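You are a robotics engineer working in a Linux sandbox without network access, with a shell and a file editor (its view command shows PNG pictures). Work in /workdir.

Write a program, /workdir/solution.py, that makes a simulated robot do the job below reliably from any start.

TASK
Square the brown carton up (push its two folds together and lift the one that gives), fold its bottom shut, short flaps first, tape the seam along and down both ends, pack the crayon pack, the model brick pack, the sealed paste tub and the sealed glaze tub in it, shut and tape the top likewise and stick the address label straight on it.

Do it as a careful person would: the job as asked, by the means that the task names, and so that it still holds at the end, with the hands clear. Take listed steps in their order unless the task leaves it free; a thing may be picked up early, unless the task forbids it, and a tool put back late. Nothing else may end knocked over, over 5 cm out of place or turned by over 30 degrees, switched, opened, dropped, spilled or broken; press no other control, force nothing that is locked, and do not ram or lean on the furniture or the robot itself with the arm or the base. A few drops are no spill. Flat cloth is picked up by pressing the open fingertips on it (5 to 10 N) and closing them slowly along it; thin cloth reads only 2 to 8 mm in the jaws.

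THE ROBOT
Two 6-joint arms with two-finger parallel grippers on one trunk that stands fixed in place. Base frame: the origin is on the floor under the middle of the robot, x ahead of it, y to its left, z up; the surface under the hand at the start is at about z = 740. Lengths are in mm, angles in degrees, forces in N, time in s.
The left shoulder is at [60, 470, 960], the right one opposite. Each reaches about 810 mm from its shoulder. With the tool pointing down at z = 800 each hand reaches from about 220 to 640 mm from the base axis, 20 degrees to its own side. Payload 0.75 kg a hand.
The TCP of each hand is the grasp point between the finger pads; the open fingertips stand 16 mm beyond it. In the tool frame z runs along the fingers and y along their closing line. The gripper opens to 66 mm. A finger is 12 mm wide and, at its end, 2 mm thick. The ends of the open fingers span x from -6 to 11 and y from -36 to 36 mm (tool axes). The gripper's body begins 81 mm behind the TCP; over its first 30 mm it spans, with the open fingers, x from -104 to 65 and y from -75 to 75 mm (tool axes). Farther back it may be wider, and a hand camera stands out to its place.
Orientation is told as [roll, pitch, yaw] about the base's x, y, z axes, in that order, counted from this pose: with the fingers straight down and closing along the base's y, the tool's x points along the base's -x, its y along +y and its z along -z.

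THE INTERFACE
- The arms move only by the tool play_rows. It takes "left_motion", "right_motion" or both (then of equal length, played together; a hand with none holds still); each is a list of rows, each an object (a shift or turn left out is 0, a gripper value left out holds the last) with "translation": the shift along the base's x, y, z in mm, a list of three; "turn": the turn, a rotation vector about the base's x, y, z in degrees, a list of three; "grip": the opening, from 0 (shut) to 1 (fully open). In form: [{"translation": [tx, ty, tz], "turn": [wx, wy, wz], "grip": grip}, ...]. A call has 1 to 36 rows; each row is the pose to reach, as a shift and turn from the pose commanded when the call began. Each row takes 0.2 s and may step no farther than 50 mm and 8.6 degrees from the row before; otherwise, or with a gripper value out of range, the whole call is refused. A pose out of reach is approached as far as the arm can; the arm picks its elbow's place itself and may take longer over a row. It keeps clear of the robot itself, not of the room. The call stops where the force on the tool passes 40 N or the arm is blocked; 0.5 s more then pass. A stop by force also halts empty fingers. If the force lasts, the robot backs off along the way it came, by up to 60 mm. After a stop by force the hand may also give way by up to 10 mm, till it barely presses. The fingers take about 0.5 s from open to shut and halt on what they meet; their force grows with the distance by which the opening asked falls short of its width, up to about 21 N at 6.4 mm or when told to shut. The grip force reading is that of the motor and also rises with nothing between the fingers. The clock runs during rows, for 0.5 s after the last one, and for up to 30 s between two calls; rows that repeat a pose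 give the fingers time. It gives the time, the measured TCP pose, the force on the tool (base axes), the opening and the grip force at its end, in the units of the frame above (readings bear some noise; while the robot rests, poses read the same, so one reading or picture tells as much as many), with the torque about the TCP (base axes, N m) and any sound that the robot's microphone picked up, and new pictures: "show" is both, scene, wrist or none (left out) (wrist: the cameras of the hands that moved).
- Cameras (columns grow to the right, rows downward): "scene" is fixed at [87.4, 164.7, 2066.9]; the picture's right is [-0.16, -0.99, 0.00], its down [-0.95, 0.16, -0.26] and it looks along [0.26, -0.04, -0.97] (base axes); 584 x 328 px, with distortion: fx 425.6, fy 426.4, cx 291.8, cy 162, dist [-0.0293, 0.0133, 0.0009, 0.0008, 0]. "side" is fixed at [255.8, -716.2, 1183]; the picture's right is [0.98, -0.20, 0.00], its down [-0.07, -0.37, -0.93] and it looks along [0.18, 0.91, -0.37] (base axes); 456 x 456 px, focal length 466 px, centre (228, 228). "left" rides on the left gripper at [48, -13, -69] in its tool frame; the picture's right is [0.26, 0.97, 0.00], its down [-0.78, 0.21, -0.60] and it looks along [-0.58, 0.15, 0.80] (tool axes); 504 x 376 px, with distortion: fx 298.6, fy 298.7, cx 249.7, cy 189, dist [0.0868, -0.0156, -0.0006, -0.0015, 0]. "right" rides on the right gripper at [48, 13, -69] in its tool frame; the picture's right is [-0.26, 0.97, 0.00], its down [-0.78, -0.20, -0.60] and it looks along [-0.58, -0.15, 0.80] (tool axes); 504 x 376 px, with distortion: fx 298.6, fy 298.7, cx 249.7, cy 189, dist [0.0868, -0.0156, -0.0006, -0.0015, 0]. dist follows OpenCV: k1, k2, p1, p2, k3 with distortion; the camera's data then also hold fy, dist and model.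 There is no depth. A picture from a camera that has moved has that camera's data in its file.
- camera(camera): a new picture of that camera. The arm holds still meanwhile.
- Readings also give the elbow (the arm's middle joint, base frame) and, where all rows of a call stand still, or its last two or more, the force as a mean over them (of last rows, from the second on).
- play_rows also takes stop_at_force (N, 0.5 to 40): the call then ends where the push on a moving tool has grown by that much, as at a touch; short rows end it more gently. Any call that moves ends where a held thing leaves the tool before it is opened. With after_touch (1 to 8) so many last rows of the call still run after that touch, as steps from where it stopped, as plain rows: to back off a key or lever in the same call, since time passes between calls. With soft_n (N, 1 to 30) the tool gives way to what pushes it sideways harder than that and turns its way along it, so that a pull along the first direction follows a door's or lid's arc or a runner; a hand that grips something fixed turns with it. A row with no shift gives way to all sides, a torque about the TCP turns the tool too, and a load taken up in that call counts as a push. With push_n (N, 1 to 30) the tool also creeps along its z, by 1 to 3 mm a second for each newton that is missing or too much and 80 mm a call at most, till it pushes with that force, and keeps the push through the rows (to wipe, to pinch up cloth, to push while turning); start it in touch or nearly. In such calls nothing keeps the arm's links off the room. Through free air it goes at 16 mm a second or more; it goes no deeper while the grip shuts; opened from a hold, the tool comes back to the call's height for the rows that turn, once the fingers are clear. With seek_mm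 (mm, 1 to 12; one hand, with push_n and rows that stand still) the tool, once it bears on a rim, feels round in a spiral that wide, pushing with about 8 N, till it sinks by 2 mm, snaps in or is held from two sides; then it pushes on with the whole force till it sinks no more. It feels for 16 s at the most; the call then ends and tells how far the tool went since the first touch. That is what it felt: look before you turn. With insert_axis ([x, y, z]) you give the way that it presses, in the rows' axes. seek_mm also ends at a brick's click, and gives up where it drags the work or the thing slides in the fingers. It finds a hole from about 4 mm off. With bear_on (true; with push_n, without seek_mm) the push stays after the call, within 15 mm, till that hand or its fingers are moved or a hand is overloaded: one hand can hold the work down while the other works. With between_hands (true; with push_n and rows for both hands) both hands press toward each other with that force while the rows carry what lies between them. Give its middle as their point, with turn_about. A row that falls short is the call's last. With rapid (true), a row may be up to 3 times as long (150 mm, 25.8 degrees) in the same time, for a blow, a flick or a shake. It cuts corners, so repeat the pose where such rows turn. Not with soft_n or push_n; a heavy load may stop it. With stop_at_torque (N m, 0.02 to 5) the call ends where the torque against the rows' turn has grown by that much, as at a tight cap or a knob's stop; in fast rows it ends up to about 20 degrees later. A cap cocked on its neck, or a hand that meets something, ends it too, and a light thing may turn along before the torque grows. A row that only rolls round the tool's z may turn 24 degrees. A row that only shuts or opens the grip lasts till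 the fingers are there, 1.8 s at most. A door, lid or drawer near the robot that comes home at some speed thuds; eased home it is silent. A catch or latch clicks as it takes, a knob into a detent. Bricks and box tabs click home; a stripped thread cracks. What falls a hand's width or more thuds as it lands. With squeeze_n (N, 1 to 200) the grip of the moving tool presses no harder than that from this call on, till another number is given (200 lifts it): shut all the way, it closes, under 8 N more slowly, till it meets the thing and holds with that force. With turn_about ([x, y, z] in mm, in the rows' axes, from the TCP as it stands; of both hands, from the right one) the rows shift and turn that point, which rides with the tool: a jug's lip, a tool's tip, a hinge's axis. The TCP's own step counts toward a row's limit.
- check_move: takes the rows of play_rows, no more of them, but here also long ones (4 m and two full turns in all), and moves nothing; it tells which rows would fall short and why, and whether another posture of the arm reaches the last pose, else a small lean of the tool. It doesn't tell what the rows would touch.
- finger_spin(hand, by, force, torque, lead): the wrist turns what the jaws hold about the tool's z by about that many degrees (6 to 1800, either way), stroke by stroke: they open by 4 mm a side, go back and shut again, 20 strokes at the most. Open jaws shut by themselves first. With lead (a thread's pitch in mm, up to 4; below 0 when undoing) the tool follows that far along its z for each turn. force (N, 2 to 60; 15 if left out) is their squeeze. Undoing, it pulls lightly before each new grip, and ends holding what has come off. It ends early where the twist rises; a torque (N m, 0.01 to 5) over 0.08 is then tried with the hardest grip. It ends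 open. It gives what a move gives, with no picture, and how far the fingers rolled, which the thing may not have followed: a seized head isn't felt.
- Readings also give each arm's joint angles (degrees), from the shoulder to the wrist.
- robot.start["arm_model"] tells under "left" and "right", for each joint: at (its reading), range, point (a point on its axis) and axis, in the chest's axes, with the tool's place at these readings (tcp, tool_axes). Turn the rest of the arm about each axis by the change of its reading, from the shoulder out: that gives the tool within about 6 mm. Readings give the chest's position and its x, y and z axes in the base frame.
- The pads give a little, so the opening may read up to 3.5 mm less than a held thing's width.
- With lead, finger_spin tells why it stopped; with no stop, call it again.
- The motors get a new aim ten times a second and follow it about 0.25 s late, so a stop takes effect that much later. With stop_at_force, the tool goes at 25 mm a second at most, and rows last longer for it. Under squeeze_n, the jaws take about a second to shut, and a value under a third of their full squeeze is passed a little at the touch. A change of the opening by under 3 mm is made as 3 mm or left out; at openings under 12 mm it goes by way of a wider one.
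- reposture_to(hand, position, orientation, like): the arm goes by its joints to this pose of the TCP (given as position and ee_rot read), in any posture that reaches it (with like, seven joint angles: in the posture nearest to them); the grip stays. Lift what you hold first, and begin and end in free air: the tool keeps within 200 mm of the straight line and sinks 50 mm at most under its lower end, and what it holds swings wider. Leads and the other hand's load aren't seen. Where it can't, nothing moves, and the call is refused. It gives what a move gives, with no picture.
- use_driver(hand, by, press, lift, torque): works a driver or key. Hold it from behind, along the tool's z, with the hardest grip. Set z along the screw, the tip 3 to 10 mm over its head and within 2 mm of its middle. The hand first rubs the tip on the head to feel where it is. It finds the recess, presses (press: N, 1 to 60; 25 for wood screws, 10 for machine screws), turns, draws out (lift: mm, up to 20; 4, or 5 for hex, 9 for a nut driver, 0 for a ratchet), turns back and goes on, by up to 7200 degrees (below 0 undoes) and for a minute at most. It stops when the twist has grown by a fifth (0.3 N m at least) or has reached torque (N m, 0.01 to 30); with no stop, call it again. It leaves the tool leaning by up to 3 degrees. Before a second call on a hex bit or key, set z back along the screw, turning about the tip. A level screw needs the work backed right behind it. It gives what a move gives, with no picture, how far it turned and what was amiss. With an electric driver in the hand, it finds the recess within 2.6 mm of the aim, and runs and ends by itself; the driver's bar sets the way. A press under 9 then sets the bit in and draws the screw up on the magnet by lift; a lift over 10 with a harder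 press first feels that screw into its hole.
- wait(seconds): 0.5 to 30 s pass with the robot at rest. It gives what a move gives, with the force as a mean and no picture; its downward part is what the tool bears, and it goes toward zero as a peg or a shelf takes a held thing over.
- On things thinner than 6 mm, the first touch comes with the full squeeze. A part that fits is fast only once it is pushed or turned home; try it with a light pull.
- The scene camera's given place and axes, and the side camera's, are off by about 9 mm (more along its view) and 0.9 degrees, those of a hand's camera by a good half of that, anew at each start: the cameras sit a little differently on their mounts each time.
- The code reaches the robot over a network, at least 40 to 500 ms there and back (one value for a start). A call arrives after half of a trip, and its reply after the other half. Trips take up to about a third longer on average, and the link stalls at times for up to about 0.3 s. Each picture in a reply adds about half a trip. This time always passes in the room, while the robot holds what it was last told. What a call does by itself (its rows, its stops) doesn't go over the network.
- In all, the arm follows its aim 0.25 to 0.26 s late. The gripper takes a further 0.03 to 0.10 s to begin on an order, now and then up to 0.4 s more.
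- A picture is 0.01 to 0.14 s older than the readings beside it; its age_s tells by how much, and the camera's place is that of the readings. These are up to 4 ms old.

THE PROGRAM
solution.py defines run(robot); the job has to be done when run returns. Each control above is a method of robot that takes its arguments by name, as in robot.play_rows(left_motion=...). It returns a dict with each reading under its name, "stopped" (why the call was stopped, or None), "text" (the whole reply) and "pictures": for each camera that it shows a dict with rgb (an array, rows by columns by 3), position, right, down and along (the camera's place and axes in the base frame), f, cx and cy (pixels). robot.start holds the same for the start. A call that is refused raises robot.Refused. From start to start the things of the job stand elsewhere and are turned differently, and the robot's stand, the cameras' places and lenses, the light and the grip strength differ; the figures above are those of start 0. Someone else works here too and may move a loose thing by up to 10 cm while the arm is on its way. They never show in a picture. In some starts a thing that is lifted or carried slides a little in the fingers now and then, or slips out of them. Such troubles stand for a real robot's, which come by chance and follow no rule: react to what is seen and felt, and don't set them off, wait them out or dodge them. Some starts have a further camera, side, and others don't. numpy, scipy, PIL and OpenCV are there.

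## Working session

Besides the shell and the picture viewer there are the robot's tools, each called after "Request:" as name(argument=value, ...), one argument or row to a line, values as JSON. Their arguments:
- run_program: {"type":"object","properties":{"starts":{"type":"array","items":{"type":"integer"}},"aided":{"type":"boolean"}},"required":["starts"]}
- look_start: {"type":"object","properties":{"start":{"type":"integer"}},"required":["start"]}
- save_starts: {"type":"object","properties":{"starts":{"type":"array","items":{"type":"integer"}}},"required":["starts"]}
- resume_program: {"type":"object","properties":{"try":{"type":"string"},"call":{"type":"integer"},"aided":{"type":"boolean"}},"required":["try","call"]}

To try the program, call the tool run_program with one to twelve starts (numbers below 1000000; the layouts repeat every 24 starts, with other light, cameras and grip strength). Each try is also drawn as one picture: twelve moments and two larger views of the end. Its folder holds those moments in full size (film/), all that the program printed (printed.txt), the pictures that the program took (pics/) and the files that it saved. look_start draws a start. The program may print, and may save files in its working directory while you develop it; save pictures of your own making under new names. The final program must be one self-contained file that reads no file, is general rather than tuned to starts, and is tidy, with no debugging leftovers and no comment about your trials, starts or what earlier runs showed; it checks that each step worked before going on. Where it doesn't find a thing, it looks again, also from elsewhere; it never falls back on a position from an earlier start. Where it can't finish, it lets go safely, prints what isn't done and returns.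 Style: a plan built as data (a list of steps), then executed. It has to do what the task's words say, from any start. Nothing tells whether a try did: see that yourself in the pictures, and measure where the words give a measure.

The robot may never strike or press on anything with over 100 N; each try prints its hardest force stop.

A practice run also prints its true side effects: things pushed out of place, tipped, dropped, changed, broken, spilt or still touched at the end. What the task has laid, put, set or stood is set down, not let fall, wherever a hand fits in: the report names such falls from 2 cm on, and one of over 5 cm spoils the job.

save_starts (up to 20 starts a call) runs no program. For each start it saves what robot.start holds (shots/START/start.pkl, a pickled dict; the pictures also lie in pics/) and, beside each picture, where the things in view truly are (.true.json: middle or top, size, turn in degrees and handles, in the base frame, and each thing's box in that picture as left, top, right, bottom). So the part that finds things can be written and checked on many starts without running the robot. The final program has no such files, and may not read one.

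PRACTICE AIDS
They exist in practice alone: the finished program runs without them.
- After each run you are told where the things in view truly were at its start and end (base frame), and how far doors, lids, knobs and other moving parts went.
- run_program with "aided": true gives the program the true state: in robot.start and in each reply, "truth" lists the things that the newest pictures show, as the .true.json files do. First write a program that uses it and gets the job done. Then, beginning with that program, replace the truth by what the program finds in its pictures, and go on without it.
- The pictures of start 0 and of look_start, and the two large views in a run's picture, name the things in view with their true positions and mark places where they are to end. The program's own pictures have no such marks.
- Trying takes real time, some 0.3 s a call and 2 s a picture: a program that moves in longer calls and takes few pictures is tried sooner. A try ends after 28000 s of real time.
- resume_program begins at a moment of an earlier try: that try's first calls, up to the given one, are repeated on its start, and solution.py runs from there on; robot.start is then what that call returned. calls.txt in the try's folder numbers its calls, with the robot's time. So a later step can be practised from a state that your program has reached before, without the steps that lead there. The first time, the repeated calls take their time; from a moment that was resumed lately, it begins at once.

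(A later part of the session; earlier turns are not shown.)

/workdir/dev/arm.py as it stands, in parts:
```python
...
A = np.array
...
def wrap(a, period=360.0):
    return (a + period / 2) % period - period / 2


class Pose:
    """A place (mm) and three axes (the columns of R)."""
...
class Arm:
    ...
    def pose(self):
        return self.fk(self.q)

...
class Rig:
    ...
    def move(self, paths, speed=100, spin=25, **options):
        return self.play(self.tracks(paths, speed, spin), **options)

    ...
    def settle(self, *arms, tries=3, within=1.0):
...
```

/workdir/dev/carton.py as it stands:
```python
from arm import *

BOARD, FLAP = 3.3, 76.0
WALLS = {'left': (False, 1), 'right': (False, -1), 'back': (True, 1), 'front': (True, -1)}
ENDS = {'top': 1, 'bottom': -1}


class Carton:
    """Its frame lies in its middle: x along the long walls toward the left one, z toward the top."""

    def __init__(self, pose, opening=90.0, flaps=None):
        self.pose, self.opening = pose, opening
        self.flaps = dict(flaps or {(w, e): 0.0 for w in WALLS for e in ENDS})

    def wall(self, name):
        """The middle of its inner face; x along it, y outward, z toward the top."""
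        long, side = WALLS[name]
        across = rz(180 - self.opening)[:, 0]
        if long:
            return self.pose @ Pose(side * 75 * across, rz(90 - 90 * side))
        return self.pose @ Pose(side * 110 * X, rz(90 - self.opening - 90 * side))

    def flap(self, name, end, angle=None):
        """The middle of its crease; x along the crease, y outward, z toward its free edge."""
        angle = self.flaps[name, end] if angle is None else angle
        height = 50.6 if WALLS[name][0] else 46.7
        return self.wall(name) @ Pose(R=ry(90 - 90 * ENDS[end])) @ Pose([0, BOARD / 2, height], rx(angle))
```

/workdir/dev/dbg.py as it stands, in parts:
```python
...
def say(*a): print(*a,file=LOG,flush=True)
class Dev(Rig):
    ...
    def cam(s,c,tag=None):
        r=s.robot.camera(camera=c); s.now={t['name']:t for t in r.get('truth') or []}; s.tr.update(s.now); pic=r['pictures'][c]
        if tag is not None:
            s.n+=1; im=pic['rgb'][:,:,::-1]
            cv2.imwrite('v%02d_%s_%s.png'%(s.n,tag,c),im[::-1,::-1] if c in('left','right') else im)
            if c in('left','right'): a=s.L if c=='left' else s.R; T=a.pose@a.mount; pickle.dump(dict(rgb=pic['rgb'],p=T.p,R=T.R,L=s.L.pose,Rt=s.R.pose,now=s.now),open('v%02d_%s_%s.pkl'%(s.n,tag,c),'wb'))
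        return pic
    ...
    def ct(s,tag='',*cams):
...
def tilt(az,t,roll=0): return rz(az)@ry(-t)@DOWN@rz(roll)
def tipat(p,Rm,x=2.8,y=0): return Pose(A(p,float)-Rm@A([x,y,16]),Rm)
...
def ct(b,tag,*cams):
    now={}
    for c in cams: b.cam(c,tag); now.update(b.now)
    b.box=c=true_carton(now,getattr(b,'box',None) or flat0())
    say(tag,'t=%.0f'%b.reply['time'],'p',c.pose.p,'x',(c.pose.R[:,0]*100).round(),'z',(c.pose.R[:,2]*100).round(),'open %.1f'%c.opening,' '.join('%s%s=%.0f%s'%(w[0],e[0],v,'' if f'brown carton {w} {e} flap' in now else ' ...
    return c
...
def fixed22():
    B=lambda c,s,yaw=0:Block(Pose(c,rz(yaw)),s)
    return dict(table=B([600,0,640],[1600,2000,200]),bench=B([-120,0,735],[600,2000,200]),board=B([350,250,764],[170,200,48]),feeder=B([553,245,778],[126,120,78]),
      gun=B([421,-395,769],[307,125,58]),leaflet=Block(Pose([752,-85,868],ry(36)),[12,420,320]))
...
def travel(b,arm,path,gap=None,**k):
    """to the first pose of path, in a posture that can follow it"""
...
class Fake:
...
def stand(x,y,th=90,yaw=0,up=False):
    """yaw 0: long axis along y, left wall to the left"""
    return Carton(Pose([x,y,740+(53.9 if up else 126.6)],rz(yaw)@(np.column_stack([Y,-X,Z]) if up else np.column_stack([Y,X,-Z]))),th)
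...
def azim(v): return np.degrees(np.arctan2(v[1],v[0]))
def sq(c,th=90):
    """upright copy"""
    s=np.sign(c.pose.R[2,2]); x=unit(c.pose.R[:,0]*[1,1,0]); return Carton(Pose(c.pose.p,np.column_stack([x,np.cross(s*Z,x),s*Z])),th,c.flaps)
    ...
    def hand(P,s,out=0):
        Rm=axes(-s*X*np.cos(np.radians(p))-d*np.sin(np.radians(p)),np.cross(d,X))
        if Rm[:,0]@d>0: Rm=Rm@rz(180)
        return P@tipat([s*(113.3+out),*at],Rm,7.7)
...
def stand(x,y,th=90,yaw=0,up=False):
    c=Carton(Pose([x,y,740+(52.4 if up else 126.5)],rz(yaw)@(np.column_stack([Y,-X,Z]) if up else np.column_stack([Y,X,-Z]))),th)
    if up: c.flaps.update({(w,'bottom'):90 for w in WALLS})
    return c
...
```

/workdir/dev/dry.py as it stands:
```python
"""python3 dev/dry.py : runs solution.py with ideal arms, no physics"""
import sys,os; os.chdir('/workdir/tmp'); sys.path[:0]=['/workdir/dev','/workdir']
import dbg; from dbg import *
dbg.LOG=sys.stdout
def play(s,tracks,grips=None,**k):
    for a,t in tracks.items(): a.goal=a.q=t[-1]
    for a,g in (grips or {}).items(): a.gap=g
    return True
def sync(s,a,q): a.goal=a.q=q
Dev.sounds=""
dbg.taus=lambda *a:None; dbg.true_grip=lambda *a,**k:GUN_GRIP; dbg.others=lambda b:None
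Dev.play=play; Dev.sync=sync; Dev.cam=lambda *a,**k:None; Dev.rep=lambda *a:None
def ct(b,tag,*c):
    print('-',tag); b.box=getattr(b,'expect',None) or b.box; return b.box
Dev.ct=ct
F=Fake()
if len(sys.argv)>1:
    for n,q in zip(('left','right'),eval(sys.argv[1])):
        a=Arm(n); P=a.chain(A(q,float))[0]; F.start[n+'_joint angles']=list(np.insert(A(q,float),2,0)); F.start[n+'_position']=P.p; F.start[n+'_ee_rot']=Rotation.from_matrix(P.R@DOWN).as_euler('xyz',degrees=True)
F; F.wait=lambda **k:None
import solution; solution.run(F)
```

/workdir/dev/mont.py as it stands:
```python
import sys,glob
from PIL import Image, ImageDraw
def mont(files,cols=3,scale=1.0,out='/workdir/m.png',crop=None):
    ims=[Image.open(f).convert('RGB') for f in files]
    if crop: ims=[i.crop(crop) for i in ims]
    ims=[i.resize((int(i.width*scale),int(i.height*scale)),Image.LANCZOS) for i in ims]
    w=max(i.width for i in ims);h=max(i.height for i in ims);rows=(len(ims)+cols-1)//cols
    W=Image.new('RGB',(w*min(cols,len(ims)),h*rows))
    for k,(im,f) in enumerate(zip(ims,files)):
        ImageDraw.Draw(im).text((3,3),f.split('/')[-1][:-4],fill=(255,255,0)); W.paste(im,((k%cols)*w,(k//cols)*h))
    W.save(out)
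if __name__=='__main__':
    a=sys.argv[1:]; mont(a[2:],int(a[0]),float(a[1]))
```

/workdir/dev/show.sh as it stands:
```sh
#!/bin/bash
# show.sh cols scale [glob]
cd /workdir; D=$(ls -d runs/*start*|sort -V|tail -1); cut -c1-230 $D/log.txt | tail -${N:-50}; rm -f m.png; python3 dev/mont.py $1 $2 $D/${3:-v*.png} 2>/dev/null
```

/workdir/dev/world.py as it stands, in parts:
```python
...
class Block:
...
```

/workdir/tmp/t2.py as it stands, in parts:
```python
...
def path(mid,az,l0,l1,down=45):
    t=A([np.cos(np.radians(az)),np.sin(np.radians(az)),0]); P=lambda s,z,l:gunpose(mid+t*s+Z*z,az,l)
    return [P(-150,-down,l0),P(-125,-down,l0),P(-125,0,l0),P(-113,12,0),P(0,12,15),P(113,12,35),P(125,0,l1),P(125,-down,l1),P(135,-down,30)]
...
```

View /workdir/m.png

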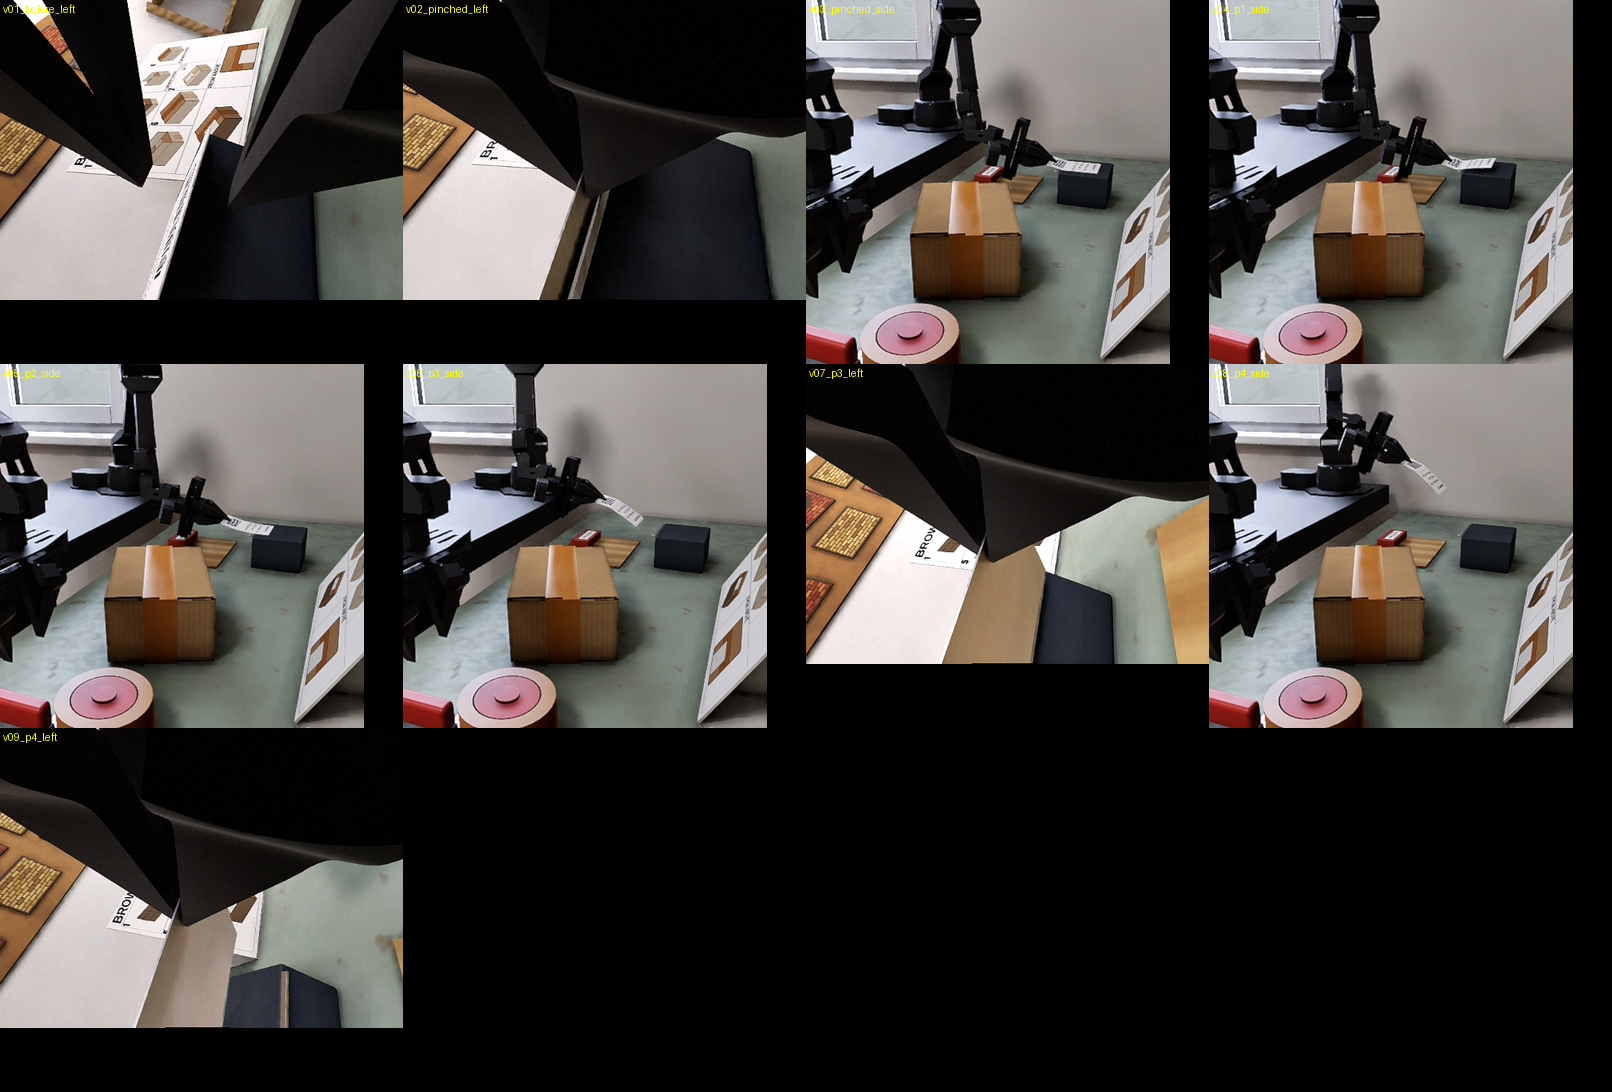

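```bash
cd /workdir
tail -1 runs/068_start22/calls.txt
cat > solution.py <<'E'
import sys; sys.path.insert(0,'/workdir/dev')
from dbg import *
def run(robot):
    b=Dev(robot); b.box=stand(416,-127,90,24,True); b.fixed=fixed22(); L,R=b.arms; b.fixed['board']=Block(Pose([350,250,744]),[170,200,8]); b.box.flaps.update({('back','top'):90,('front','top'):90,('left','top'):90,('right','top'):90})
    b.sync(L,L.q); b.sync(R,R.q); c=sq(b.ct('start','side')); az=azim(c.pose.R[:,0]); t=c.pose.R[:,0]; n=np.cross(t,Z); mid=c.pose.p+Z*52.3
    def lab(tag,*cams,save=True):
        for c in cams: b.cam(c,tag if save else None)
        k=b.tr.get('address label')
        if k: d=k['centre']-mid; say(tag,b.sounds,'gap',L.gap,'tip s %.0f z %.1f'%((L.pose([2.8,0,16])-mid)@t,(L.pose([2.8,0,16])-mid)[2]),'label s %.0f n %.0f z %.0f yaw %.0f tilt %.0f'%(d@t,d@n,d[2],wrap(k['yaw']+90-az,180),k['tilt']),A(k['foot_top_z'])-mid[2])
    N=-30
    H=lambda s,z,p=25:tipat(mid+t*s+n*N+Z*z,tilt(az+180,90-p,90))
    L.carried=A([(x,y,z,12) for x in(-26,2,30) for y,z in((0,30),(5,60),(14,90),(22,105))],float)
    b.travel(L,[H(18,110),H(40,3)]); L.carried=np.zeros((0,4)); b.settle(L); lab('above','side')
    for s,z in((18,62),(26,45),(36,25),(40,10),(40,4)): b.move({L:H(s,z)},speed=25); lab('z%d'%z,'side',save=z in(45,4))
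    Q=lambda s,z:tipat(mid+t*s+n*N+Z*z,tilt(az-60,22,-60),7.7)
    Q=lambda s,z:tipat(mid+t*s+n*N+Z*z,tilt(az,22,0),7.7)
    b.travel(R,[Q(-42,50),Q(-42,0),Q(50,0)],gap=40); b.move({R:Q(-42,10)}); b.settle(R); lab('near','right')
    b.move({R:Q(-42,0)},speed=15); b.move({R:Q(-42,0)},forces={R:-Z*8},hold=2); lab('press','side','right')
    b.move({R:Q(-5,0)},speed=20); lab('wipe','side',save=False)
    b.move({L:H(40,4)+Z*3},grips={L:8},hold=3); lab('open','side',save=False)
    b.move({L:H(62,8)},speed=15); lab('out1','side','right');  b.move({L:H(110,12)},speed=30); lab('out2','side','right')
    b.move({L:H(170,60)},speed=60); b.move({R:Q(50,0)},speed=20); lab('wiped','side',save=False); b.move({R:Q(50,60)},forces={R:0*Z}); b.move({R:Q(-20,110)}); lab('end','side','right')
E
python3 dev/dry.py "[[45,10,124,47,-59,-105],[8,12,118,5,58,-169]]" | tail -12
```

```text
981 1545.1 s camera
- start
  travel l 1 [ 60.  34.  82. -89.  -3.  -7.] [ 59.  42.  91. -24. -15. -74.] clear 78 ('back', 'top')
   off [0. 0. 0. 0. 0. 0.]
  travel r 1 [ 30.  20.  94.  28.  65. -91.] [ 41.  28.  92.  29.  55. -83.] clear 51 ('back', 'top')
   off [0. 0. 0. 0. 0. 0.]
```

Request:
resume_program(
  try="068_start22",
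  call=981,
  aided=true,
)

```text
start 22: the program ran to its end; ended at 1600 s after 43 calls; force stops 0; side effects: none; picture: runs/069_start22/film.png
truly, at the start (base frame, mm): crayon pack middle [305.0, 290.0, 758.0], turned -90.0 degrees; brown carton inside top [350.0, -10.0, 818.0], turned -90.0 degrees; model brick pack middle [395.0, 200.0, 765.0], turned -90.0 degrees; sealed paste tub middle [395.0, 310.0, 768.0], turned -90.0 degrees; sealed glaze tub middle [305.0, 182.0, 767.0], turned -90.0 degrees; address label middle [529.0, 245.0, 815.0], turned -90.0 degrees; label feeder middle [555.0, 245.0, 777.0], turned -90.0 degrees; brown carton left bottom flap middle [310.0, 25.0, 748.0], turned to 0.0 degrees (shut 90.0, open 0.0); brown carton front bottom flap middle [306.0, -10.0, 742.0], turned to 0.0 degrees (shut 90.0, open 0.0); brown carton left wall middle [395.0, 25.0, 748.0], turned to 2.0 degrees (shut 90.0, open 0.0); order parts board middle [350.0, 250.0, 744.0], turned -90.0 degrees; brown carton back wall middle [395.0, -160.0, 751.0], turned to 178.0 degrees (shut 90.0, open 0.0); brown carton back bottom flap middle [306.0, -160.0, 751.0], turned to 0.0 degrees (shut 90.0, open 0.0); brown carton left top flap middle [480.0, 25.0, 748.0], turned to 0.0 degrees (shut 90.0, open 0.0); brown carton front top flap middle [484.0, -10.0, 742.0], turned to 0.0 degrees (shut 90.0, open 0.0); brown carton right bottom flap middle [310.0, -195.0, 744.0], turned to -0.0 degrees (shut 90.0, open 0.0)
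truly, at the end (base frame, mm): brown carton middle [473.0, -57.0, 792.0], turned -71.0 degrees; crayon pack middle [305.0, 288.0, 758.0], turned -91.0 degrees; address label middle [372.0, -89.0, 845.0], turned -160.0 degrees; brown carton left top flap middle [373.0, -11.0, 839.0], turned to 90.0 degrees (shut 90.0, open 0.0); brown carton left wall middle [362.0, 26.0, 792.0], turned to 92.4 degrees (shut 90.0, open 0.0); brown carton right top flap middle [425.0, -149.0, 837.0], turned to 93.4 degrees (shut 90.0, open 0.0); brown carton back top flap middle [362.0, -89.0, 843.0], turned to 89.8 degrees (shut 90.0, open 0.0); brown carton front top flap middle [437.0, -70.0, 843.0], turned to 90.3 degrees (shut 90.0, open 0.0); brown carton back wall middle [326.0, -102.0, 792.0], turned to 87.6 degrees (shut 90.0, open 0.0); brown carton right wall middle [436.0, -185.0, 792.0], turned to 92.4 degrees (shut 90.0, open 0.0); brown carton front bottom flap middle [437.0, -70.0, 742.0], turned to 90.0 degrees (shut 90.0, open 0.0); order parts board middle [350.0, 250.0, 744.0], turned -90.0 degrees; red tape gun middle [423.0, -395.0, 769.0], turned 1.0 degrees; label feeder middle [555.0, 245.0, 777.0], turned -90.0 degrees; carton leaflet middle [755.0, -85.0, 873.0], turned -90.0 degrees
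truly, parts that move: brown carton left bottom flap turns from 90 (shut) to 0 (open) degrees: 0 at the start, 0 to 89.7 on the way, 89.7 at the end; brown carton front bottom flap turns from 90 (shut) to 0 (open) degrees: 0 at the start, 0 to 90 on the way, 90 at the end; brown carton left wall turns from 90 (shut) to 0 (open) degrees: 2 at the start, 2 to 92.4 on the way, 92.4 at the end; brown carton back wall turns from 90 (shut) to 0 (open) degrees: 178 at the start, 87.6 to 178 on the way, 87.6 at the end; brown carton back bottom flap turns from 90 (shut) to 0 (open) degrees: 0 at the start, 0 to 0 on the way, 0 at the end; brown carton left top flap turns from 90 (shut) to 0 (open) degrees: 0 at the start, 0 to 90.7 on the way, 90 at the end; brown carton front top flap turns from 90 (shut) to 0 (open) degrees: 0 at the start, 0 to 90.4 on the way, 90.3 at the end; brown carton right bottom flap turns from 90 (shut) to 0 (open) degrees: -0 at the start, -0 to 89.7 on the way, 89.7 at the end
```

```bash
cd /workdir; dev/show.sh 4 0.8 'v*[a-z0-9]_[sr]*.png'
```

```text
start t=1547 p [ 416.5 -127.4  792.4] x [-40.  92.  -0.] z [ -0.  -0. 100.] open 92.3 lt=91 lb=90? rt=94 rb=90? bt=90 bb=90? ft=90 fb=90 rms 0.2
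  travel l 1 [ 59.  34.  82. -91.  -3.  -6.] [ 59.  42.  91. -26. -15. -72.] clear 79 ('back', 'top')
   off [ 0.1  0.1  0.   2.1  0.2 -1.6]
above  gap 0.0 tip s 18 z 109.3 label s -15 n -31 z 89 yaw 1 tilt 38 [ 56.3 121.3]
z62  gap 0.0 tip s 16 z 63.3 label s -15 n -28 z 41 yaw 1 tilt 38 [ 8.3 74.3]
z45  gap 0.0 tip s 26 z 44.3 label s -10 n -27 z 27 yaw 1 tilt 30 [ 0.3 54.3]
z25  gap 0.0 tip s 35 z 27.1 label s -4 n -28 z 18 yaw 1 tilt 18 [ 0.3 36.3]
z10  gap 0.0 tip s 39 z 11.8 label s -0 n -28 z 10 yaw 1 tilt 3 [ 0.3 20.3]
z4  gap 0.0 tip s 39 z 7.3 label s -1 n -28 z 8 yaw 1 tilt 0 [ 0.3 16.3]
  travel r 1 [ 30.  20.  94.  28.  65. -90.] [ 41.  28.  92.  29.  55. -82.] clear 50 ('back', 'top')
   off [ 0.  -0.2  0.4  0.1 -0.  -0.1]
near  gap 0.0 tip s 39 z 7.7 label s -1 n -28 z 8 yaw 1 tilt 0 [ 0.3 16.3]
press  gap 0.0 tip s 39 z 8.0 label s -1 n -28 z 8 yaw 1 tilt 0 [ 0.3 16.3]
wipe  gap 0.0 tip s 39 z 7.9 label s -0 n -28 z 8 yaw 1 tilt 0 [ 0.3 16.3]
open  gap 8.1 tip s 40 z 9.4 label s 1 n -29 z 7 yaw 1 tilt 0 [ 0.3 14.3]
out1  gap 8.1 tip s 61 z 9.8 label s 3 n -29 z 0 yaw 1 tilt 0 [0.3 1.3]
out2  gap 8.1 tip s 109 z 13.8 label s 3 n -29 z 0 yaw 1 tilt 0 [0.3 1.3]
wiped  gap 8.1 tip s 169 z 61.3 label s 53 n -26 z 0 yaw -3 tilt 0 [0.3 1.3]
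end  gap 8.1 tip s 169 z 61.2 label s 53 n -26 z 0 yaw -3 tilt 0 [0.3 1.3]
```

View /workdir/m.png

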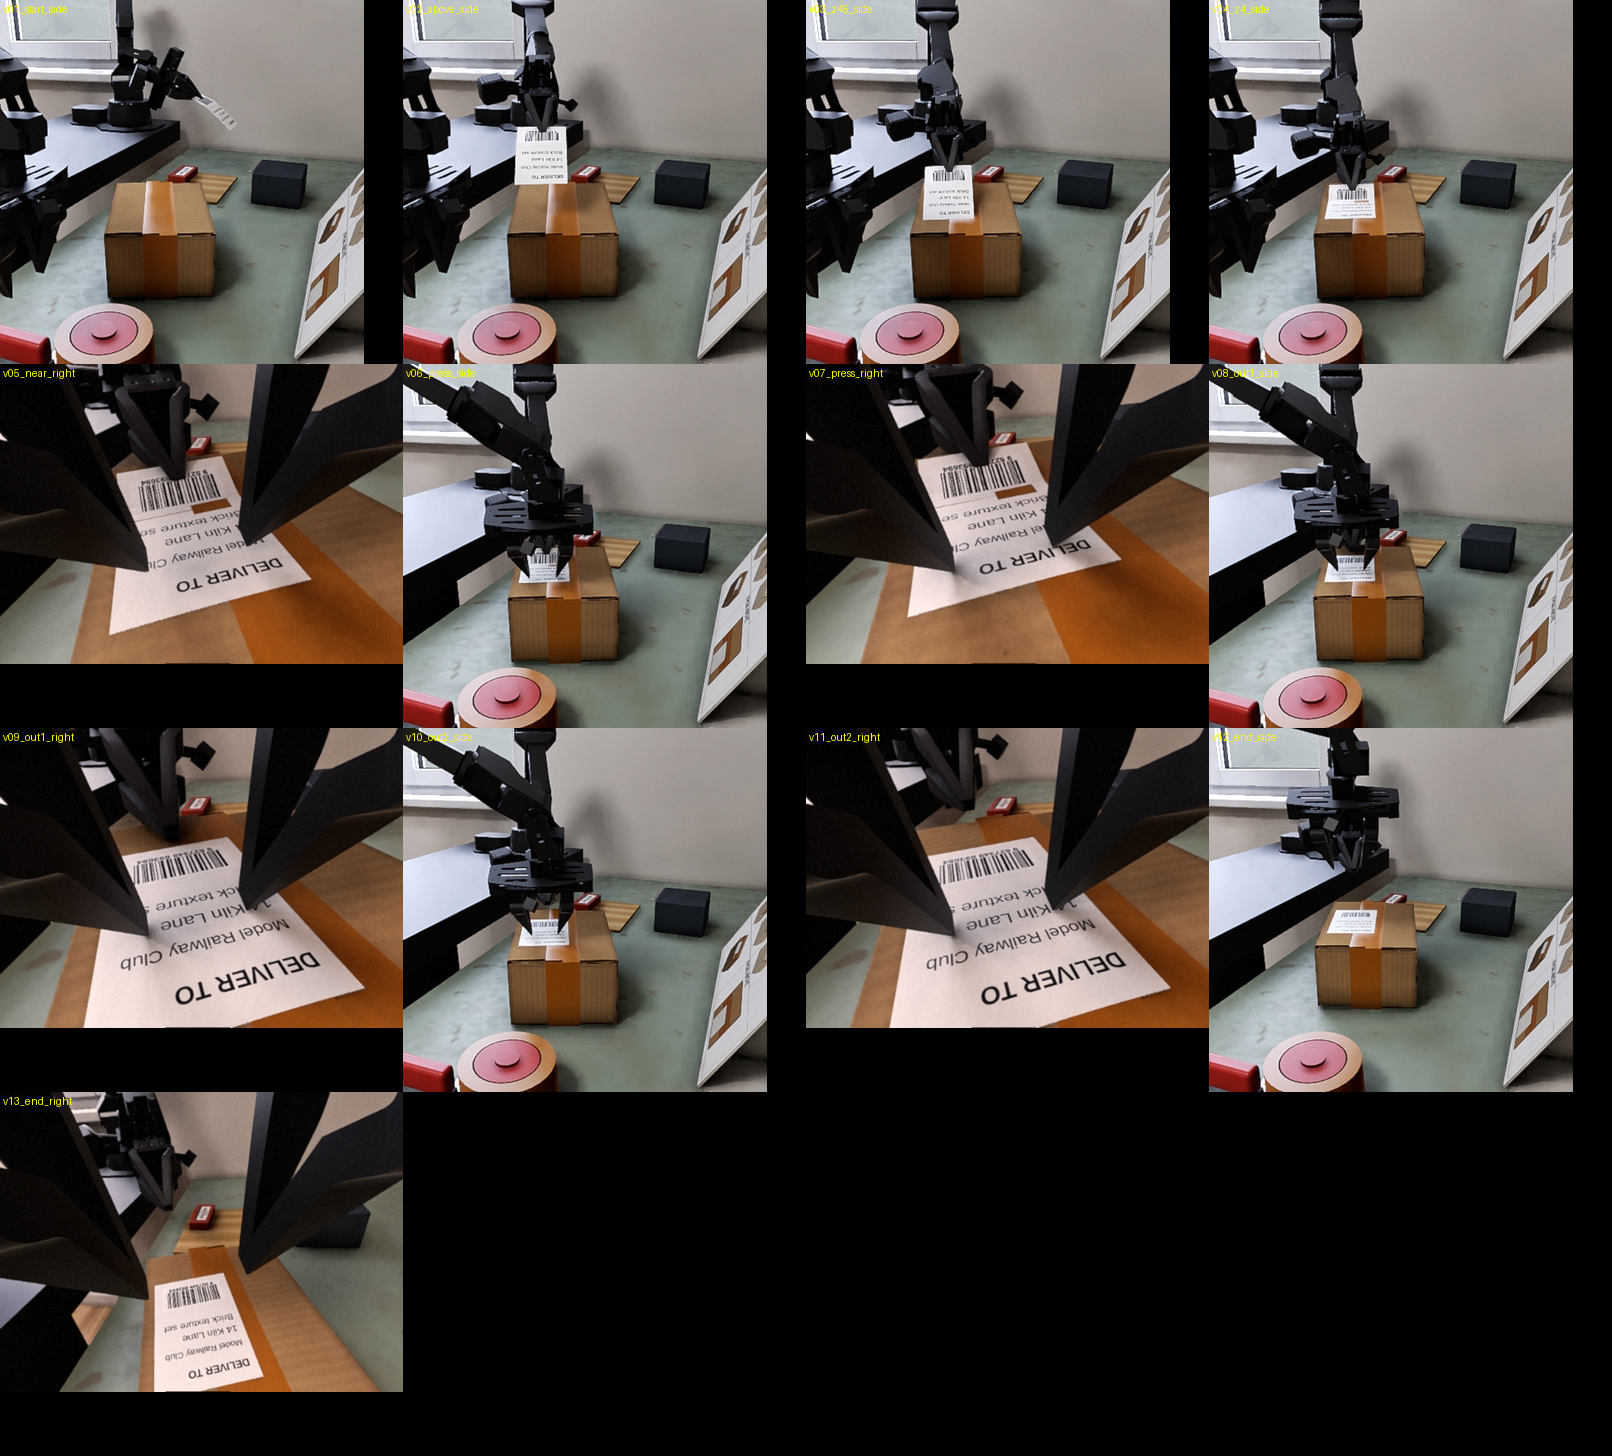

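```bash
cd /workdir
cat dev/carton.py dev/vis0.py dev/fit_finger.py; cat dev/mkcal.py; ls shots/0 shots/0/pics; python3 dev/mont.py 4 0.68 shots/{0..23}/pics/*scene.png
```

```text
from arm import *

BOARD, FLAP = 3.3, 76.0
WALLS = {'left': (False, 1), 'right': (False, -1), 'back': (True, 1), 'front': (True, -1)}
ENDS = {'top': 1, 'bottom': -1}


class Carton:
    """Its frame lies in its middle: x along the long walls toward the left one, z toward the top."""

    def __init__(self, pose, opening=90.0, flaps=None):
        self.pose, self.opening = pose, opening
        self.flaps = dict(flaps or {(w, e): 0.0 for w in WALLS for e in ENDS})

    def wall(self, name):
        """The middle of its inner face; x along it, y outward, z toward the top."""
        long, side = WALLS[name]
        across = rz(180 - self.opening)[:, 0]
        if long:
            return self.pose @ Pose(side * 75 * across, rz(90 - 90 * side))
        return self.pose @ Pose(side * 110 * X, rz(90 - self.opening - 90 * side))

    def flap(self, name, end, angle=None):
        """The middle of its crease; x along the crease, y outward, z toward its free edge."""
        angle = self.flaps[name, end] if angle is None else angle
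        height = 50.6 if WALLS[name][0] else 46.7
        return self.wall(name) @ Pose(R=ry(90 - 90 * ENDS[end])) @ Pose([0, BOARD / 2, height], rx(angle))
from lib0 import *
from scipy.optimize import least_squares
KH=(298.6,298.7,249.7,189.0); DH=(0.0868,-0.0156,-0.0006,-0.0015,0)
def mount0(h):
    s=1 if h=='left' else -1
    al=unit([-0.5765,0.152*s,0.8028]); rt=A([0.2556*s,0.9668,0]); rt=unit(rt-al*(rt@al))
    return A([48.1,-12.8*s,-69.7]),np.column_stack([rt,np.cross(al,rt),al])
def pr(K,D,Xc):
    z=np.maximum(Xc[...,2],1e-3); x=Xc[...,0]/z; y=Xc[...,1]/z; r2=np.minimum(x*x+y*y,2.5); k=1+r2*(D[0]+r2*(D[1]+r2*D[4]))
    return np.stack([K[0]*(x*k+2*D[2]*x*y+D[3]*(r2+2*x*x))+K[2],K[1]*(y*k+D[2]*(r2+2*y*y)+2*D[3]*x*y)+K[3]],-1)
def profile(img,uv,n,R,w=2):
    t=np.arange(-R,R+.01,.5); tg=np.stack([-n[:,1],n[:,0]],1); acc=0
    for o in range(-w,w+1):
        P=(uv+tg*o)[:,None,:]+n[:,None,:]*t[None,:,None]
        acc=acc+cv2.remap(img,P[...,0].astype(np.float32),P[...,1].astype(np.float32),cv2.INTER_LINEAR,borderMode=cv2.BORDER_REPLICATE)
    return t,acc/(2*w+1)
def peak(t,g,sig=None):
    s=g*(np.exp(-.5*(t/sig)**2) if sig else 1)
    loc=np.zeros(g.shape,bool); loc[:,1:-1]=(g[:,1:-1]>=g[:,:-2])&(g[:,1:-1]>=g[:,2:])
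    i=np.clip(np.where(loc,s,-1e9).argmax(1),1,len(t)-2); r=np.arange(len(g)); a,b,c=g[r,i-1],g[r,i],g[r,i+1]
    d=np.clip(.5*(a-c)/np.minimum(a-2*b+c,-1e-9),-1,1)
    return t[i]+d*.5,np.where(loc[r,i],b,0)
def step(prof,k=2):
    g=np.zeros_like(prof); g[:,k:-k]=prof[:,2*k:]-prof[:,:-2*k]; return g
import sys,pickle; sys.path.insert(0,'/workdir/dev')
from vis0 import *
np.set_printoptions(suppress=True,linewidth=200,precision=2)
# finger model: tip rect at z=16, base rect at z=-20
def verts(g,gap,s):
    x0,x1,yi,yo,X0,X1,Yi,Yo=g
    return A([[x,s*(gap/2+y),z] for (xs,ys,z) in(((x0,x1),(yi,yo),16),((X0,X1),(Yi,Yo),-20)) for x in xs for y in ys])
def cam(h,m):
    p,R=mount0(h); return p+m[:3],Rv(m[3:])@R
obs=[]
for s in range(24):
    st=pickle.load(open(f'shots/{s}/start.pkl','rb'))
    for h in('left','right'): obs.append(dict(key=(s,h),h=h,gap=st[h+'_finger_gap'],rgb=st['pictures'][h]['rgb']))
for s in(22,23):
    for d in pickle.load(open(f'runs/007_start{s}/cal.pkl','rb'))['data']:
        if d['kind']=='finger' and d['r'][d['h']+'_finger_gap']>10: obs.append(dict(key=(s,d['h']),h=d['h'],gap=d['r'][d['h']+'_finger_gap'],rgb=d['pic']['rgb']))
keys=sorted({o['key'] for o in obs}); M={k:np.zeros(6) for k in keys}
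g=A([-6,6,0,2,-16,16,0,13.])
for o in obs: o['im']=cv2.GaussianBlur(np.clip(o['rgb'].max(2).astype(np.float32),0,130),(0,0),.7)
def segs(o,g,m):
    p,R=cam(o['h'],m); out=[]
    for s in(-1,1):
        uv=pr(KH,DH,(verts(g,o['gap'],s)-p)@R); hl=cv2.convexHull(uv.astype(np.float32),returnPoints=False)[:,0]; c=uv.mean(0)
        for a,b in zip(hl,np.roll(hl,-1)):
            if a>3 and b>3: continue
            L=np.linalg.norm(uv[a]-uv[b])
            if L<8: continue
            n=unit((uv[b]-uv[a])[::-1]*[1,-1]); n*=np.sign(n@(uv[a]-c))
            for u in np.linspace(4/L,1-4/L,max(2,int(L/8))): out.append((s,a,b,u,n[0],n[1]))
    return A(out)
def pts(o,S,g,m):
    p,R=cam(o['h'],m); V=np.stack([verts(g,o['gap'],-1),verts(g,o['gap'],1)]); i=(S[:,0]>0).astype(int)
    P=V[i,S[:,1].astype(int)]*(1-S[:,3:4])+V[i,S[:,2].astype(int)]*S[:,3:4]; return pr(KH,DH,(P-p)@R)
for it,Rr in enumerate([45,35,25,15,10,6,4,4]):
    for o in obs:
        S=segs(o,g,M[o['key']]); uv=pts(o,S,g,M[o['key']]); t,pf=profile(o['im'],uv,S[:,4:6],Rr); d,st=peak(t,step(pf),Rr)
        ok=(st>18)&(uv[:,0]>5)&(uv[:,0]<498)&(uv[:,1]<370); o['S']=S[ok]; o['t']=(uv+S[:,4:6]*d[:,None])[ok]
    res1=lambda o,g,m:((pts(o,o['S'],g,m)-o['t'])*o['S'][:,4:6]).sum(1)
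    def full(x):
        gg=x[:8]; r=[(gg[:4]-[-6,6,0,2])*[.3,.3,5,1],[(gg[0]+gg[1])*3]]
        for i,k in enumerate(keys): r.append(x[8+6*i:14+6*i]/[3,3,3,.4,.4,.4]*1.0)
        for o in obs: i=keys.index(o['key']); e=res1(o,gg,x[8+6*i:14+6*i]); sc=Rr/6; r.append(np.sign(e)*sc*np.sqrt(np.log1p((e/sc)**2))*.6)
        return np.concatenate(r)
    x=np.concatenate([g]+[M[k] for k in keys])
    from scipy.sparse import lil_matrix
    n=len(full(x)); J=lil_matrix((n,len(x)),dtype=int); J[:,:8]=1; r0=5
    for i in range(len(keys)): J[r0:r0+6,8+6*i:14+6*i]=1; r0+=6
    for o in obs: i=keys.index(o['key']); J[r0:r0+len(o['S']),8+6*i:14+6*i]=1; r0+=len(o['S'])
    x=least_squares(full,x,jac_sparsity=J,max_nfev=15,x_scale='jac').x
    g=x[:8]; M={k:x[8+6*i:14+6*i] for i,k in enumerate(keys)}
    e=np.concatenate([res1(o,g,M[o['key']]) for o in obs]); print(Rr,g,np.median(np.abs(e)).round(2),len(e))
for h in('left','right'):
    m=A([M[k] for k in keys if k[1]==h]); print(h,m.mean(0),m.std(0),np.abs(m).max(0))
print({k:M[k] for k in keys if k[0]>=22})
pickle.dump((g,M),open('tmp/finger.pkl','wb'))
tiles=[]
for o in obs[:6]+obs[-8::4]:
    im=np.clip(255*(o['rgb']/255.)**.5,0,255).astype(np.uint8); p,R=cam(o['h'],M[o['key']])
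    for u in pts(o,segs(o,g,M[o['key']]),g,M[o['key']]): cv2.circle(im,tuple(np.round(u).astype(int)),1,(255,0,0),-1)
    tiles.append(im[40:,50:])
cv2.imwrite('m.png',np.vstack([np.hstack(tiles[:4]),np.hstack(tiles[4:8])])[:,:,::-1])
import sys,pickle; sys.path.insert(0,'/workdir/dev')
from arm import *
import vis0
np.set_printoptions(suppress=True,linewidth=200,precision=2)
O=pickle.load(open('tmp/poses2.pkl','rb')); gf,M=pickle.load(open('tmp/finger.pkl','rb')); out={}
for s in(22,23):
  for h in('left','right'):
    v=[o for o in O if o['s']==s and o['h']==h]; a=Arm(h)
    for o in v: o['L']=np.linalg.cholesky(np.linalg.inv(o['cov']+np.diag([.3,.3,.3,.04,.04,.04])**2))
    def err(x,o):
        T=a.fk(o['qr'],x[:11]); R=T.R@turn(x[11:]); p=T(o['pm']+[2.3,0,0])-R@o['pm']
        return np.concatenate([o['R'].T@(p-o['p']),turn_of(o['R'].T@R)])-o['x']
    sd=A([1,1,1,3,3,3,6,6,6,.4,.4,.3,.3,.3])
    r=least_squares(lambda x:np.concatenate([err(x,o)@o['L'] for o in v]+[x/sd]),np.zeros(14))
    print(s,h,r.x,A([err(r.x,o) for o in v]).std(0))
    out[s,h]=(r.x[:11],Pose(v[0]['pm']+[2.3,0,0],turn(r.x[11:])@v[0]['Rm']))
pickle.dump(out,open('dev/cal2223.pkl','wb'))
shots/0:
pics
start.pkl

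shots/0/pics:
000_left.json
000_left.png
000_left.true.json
000_right.json
000_right.png
000_right.true.json
000_scene.json
000_scene.png
000_scene.true.json
000_side.json
000_side.png
000_side.true.json
```

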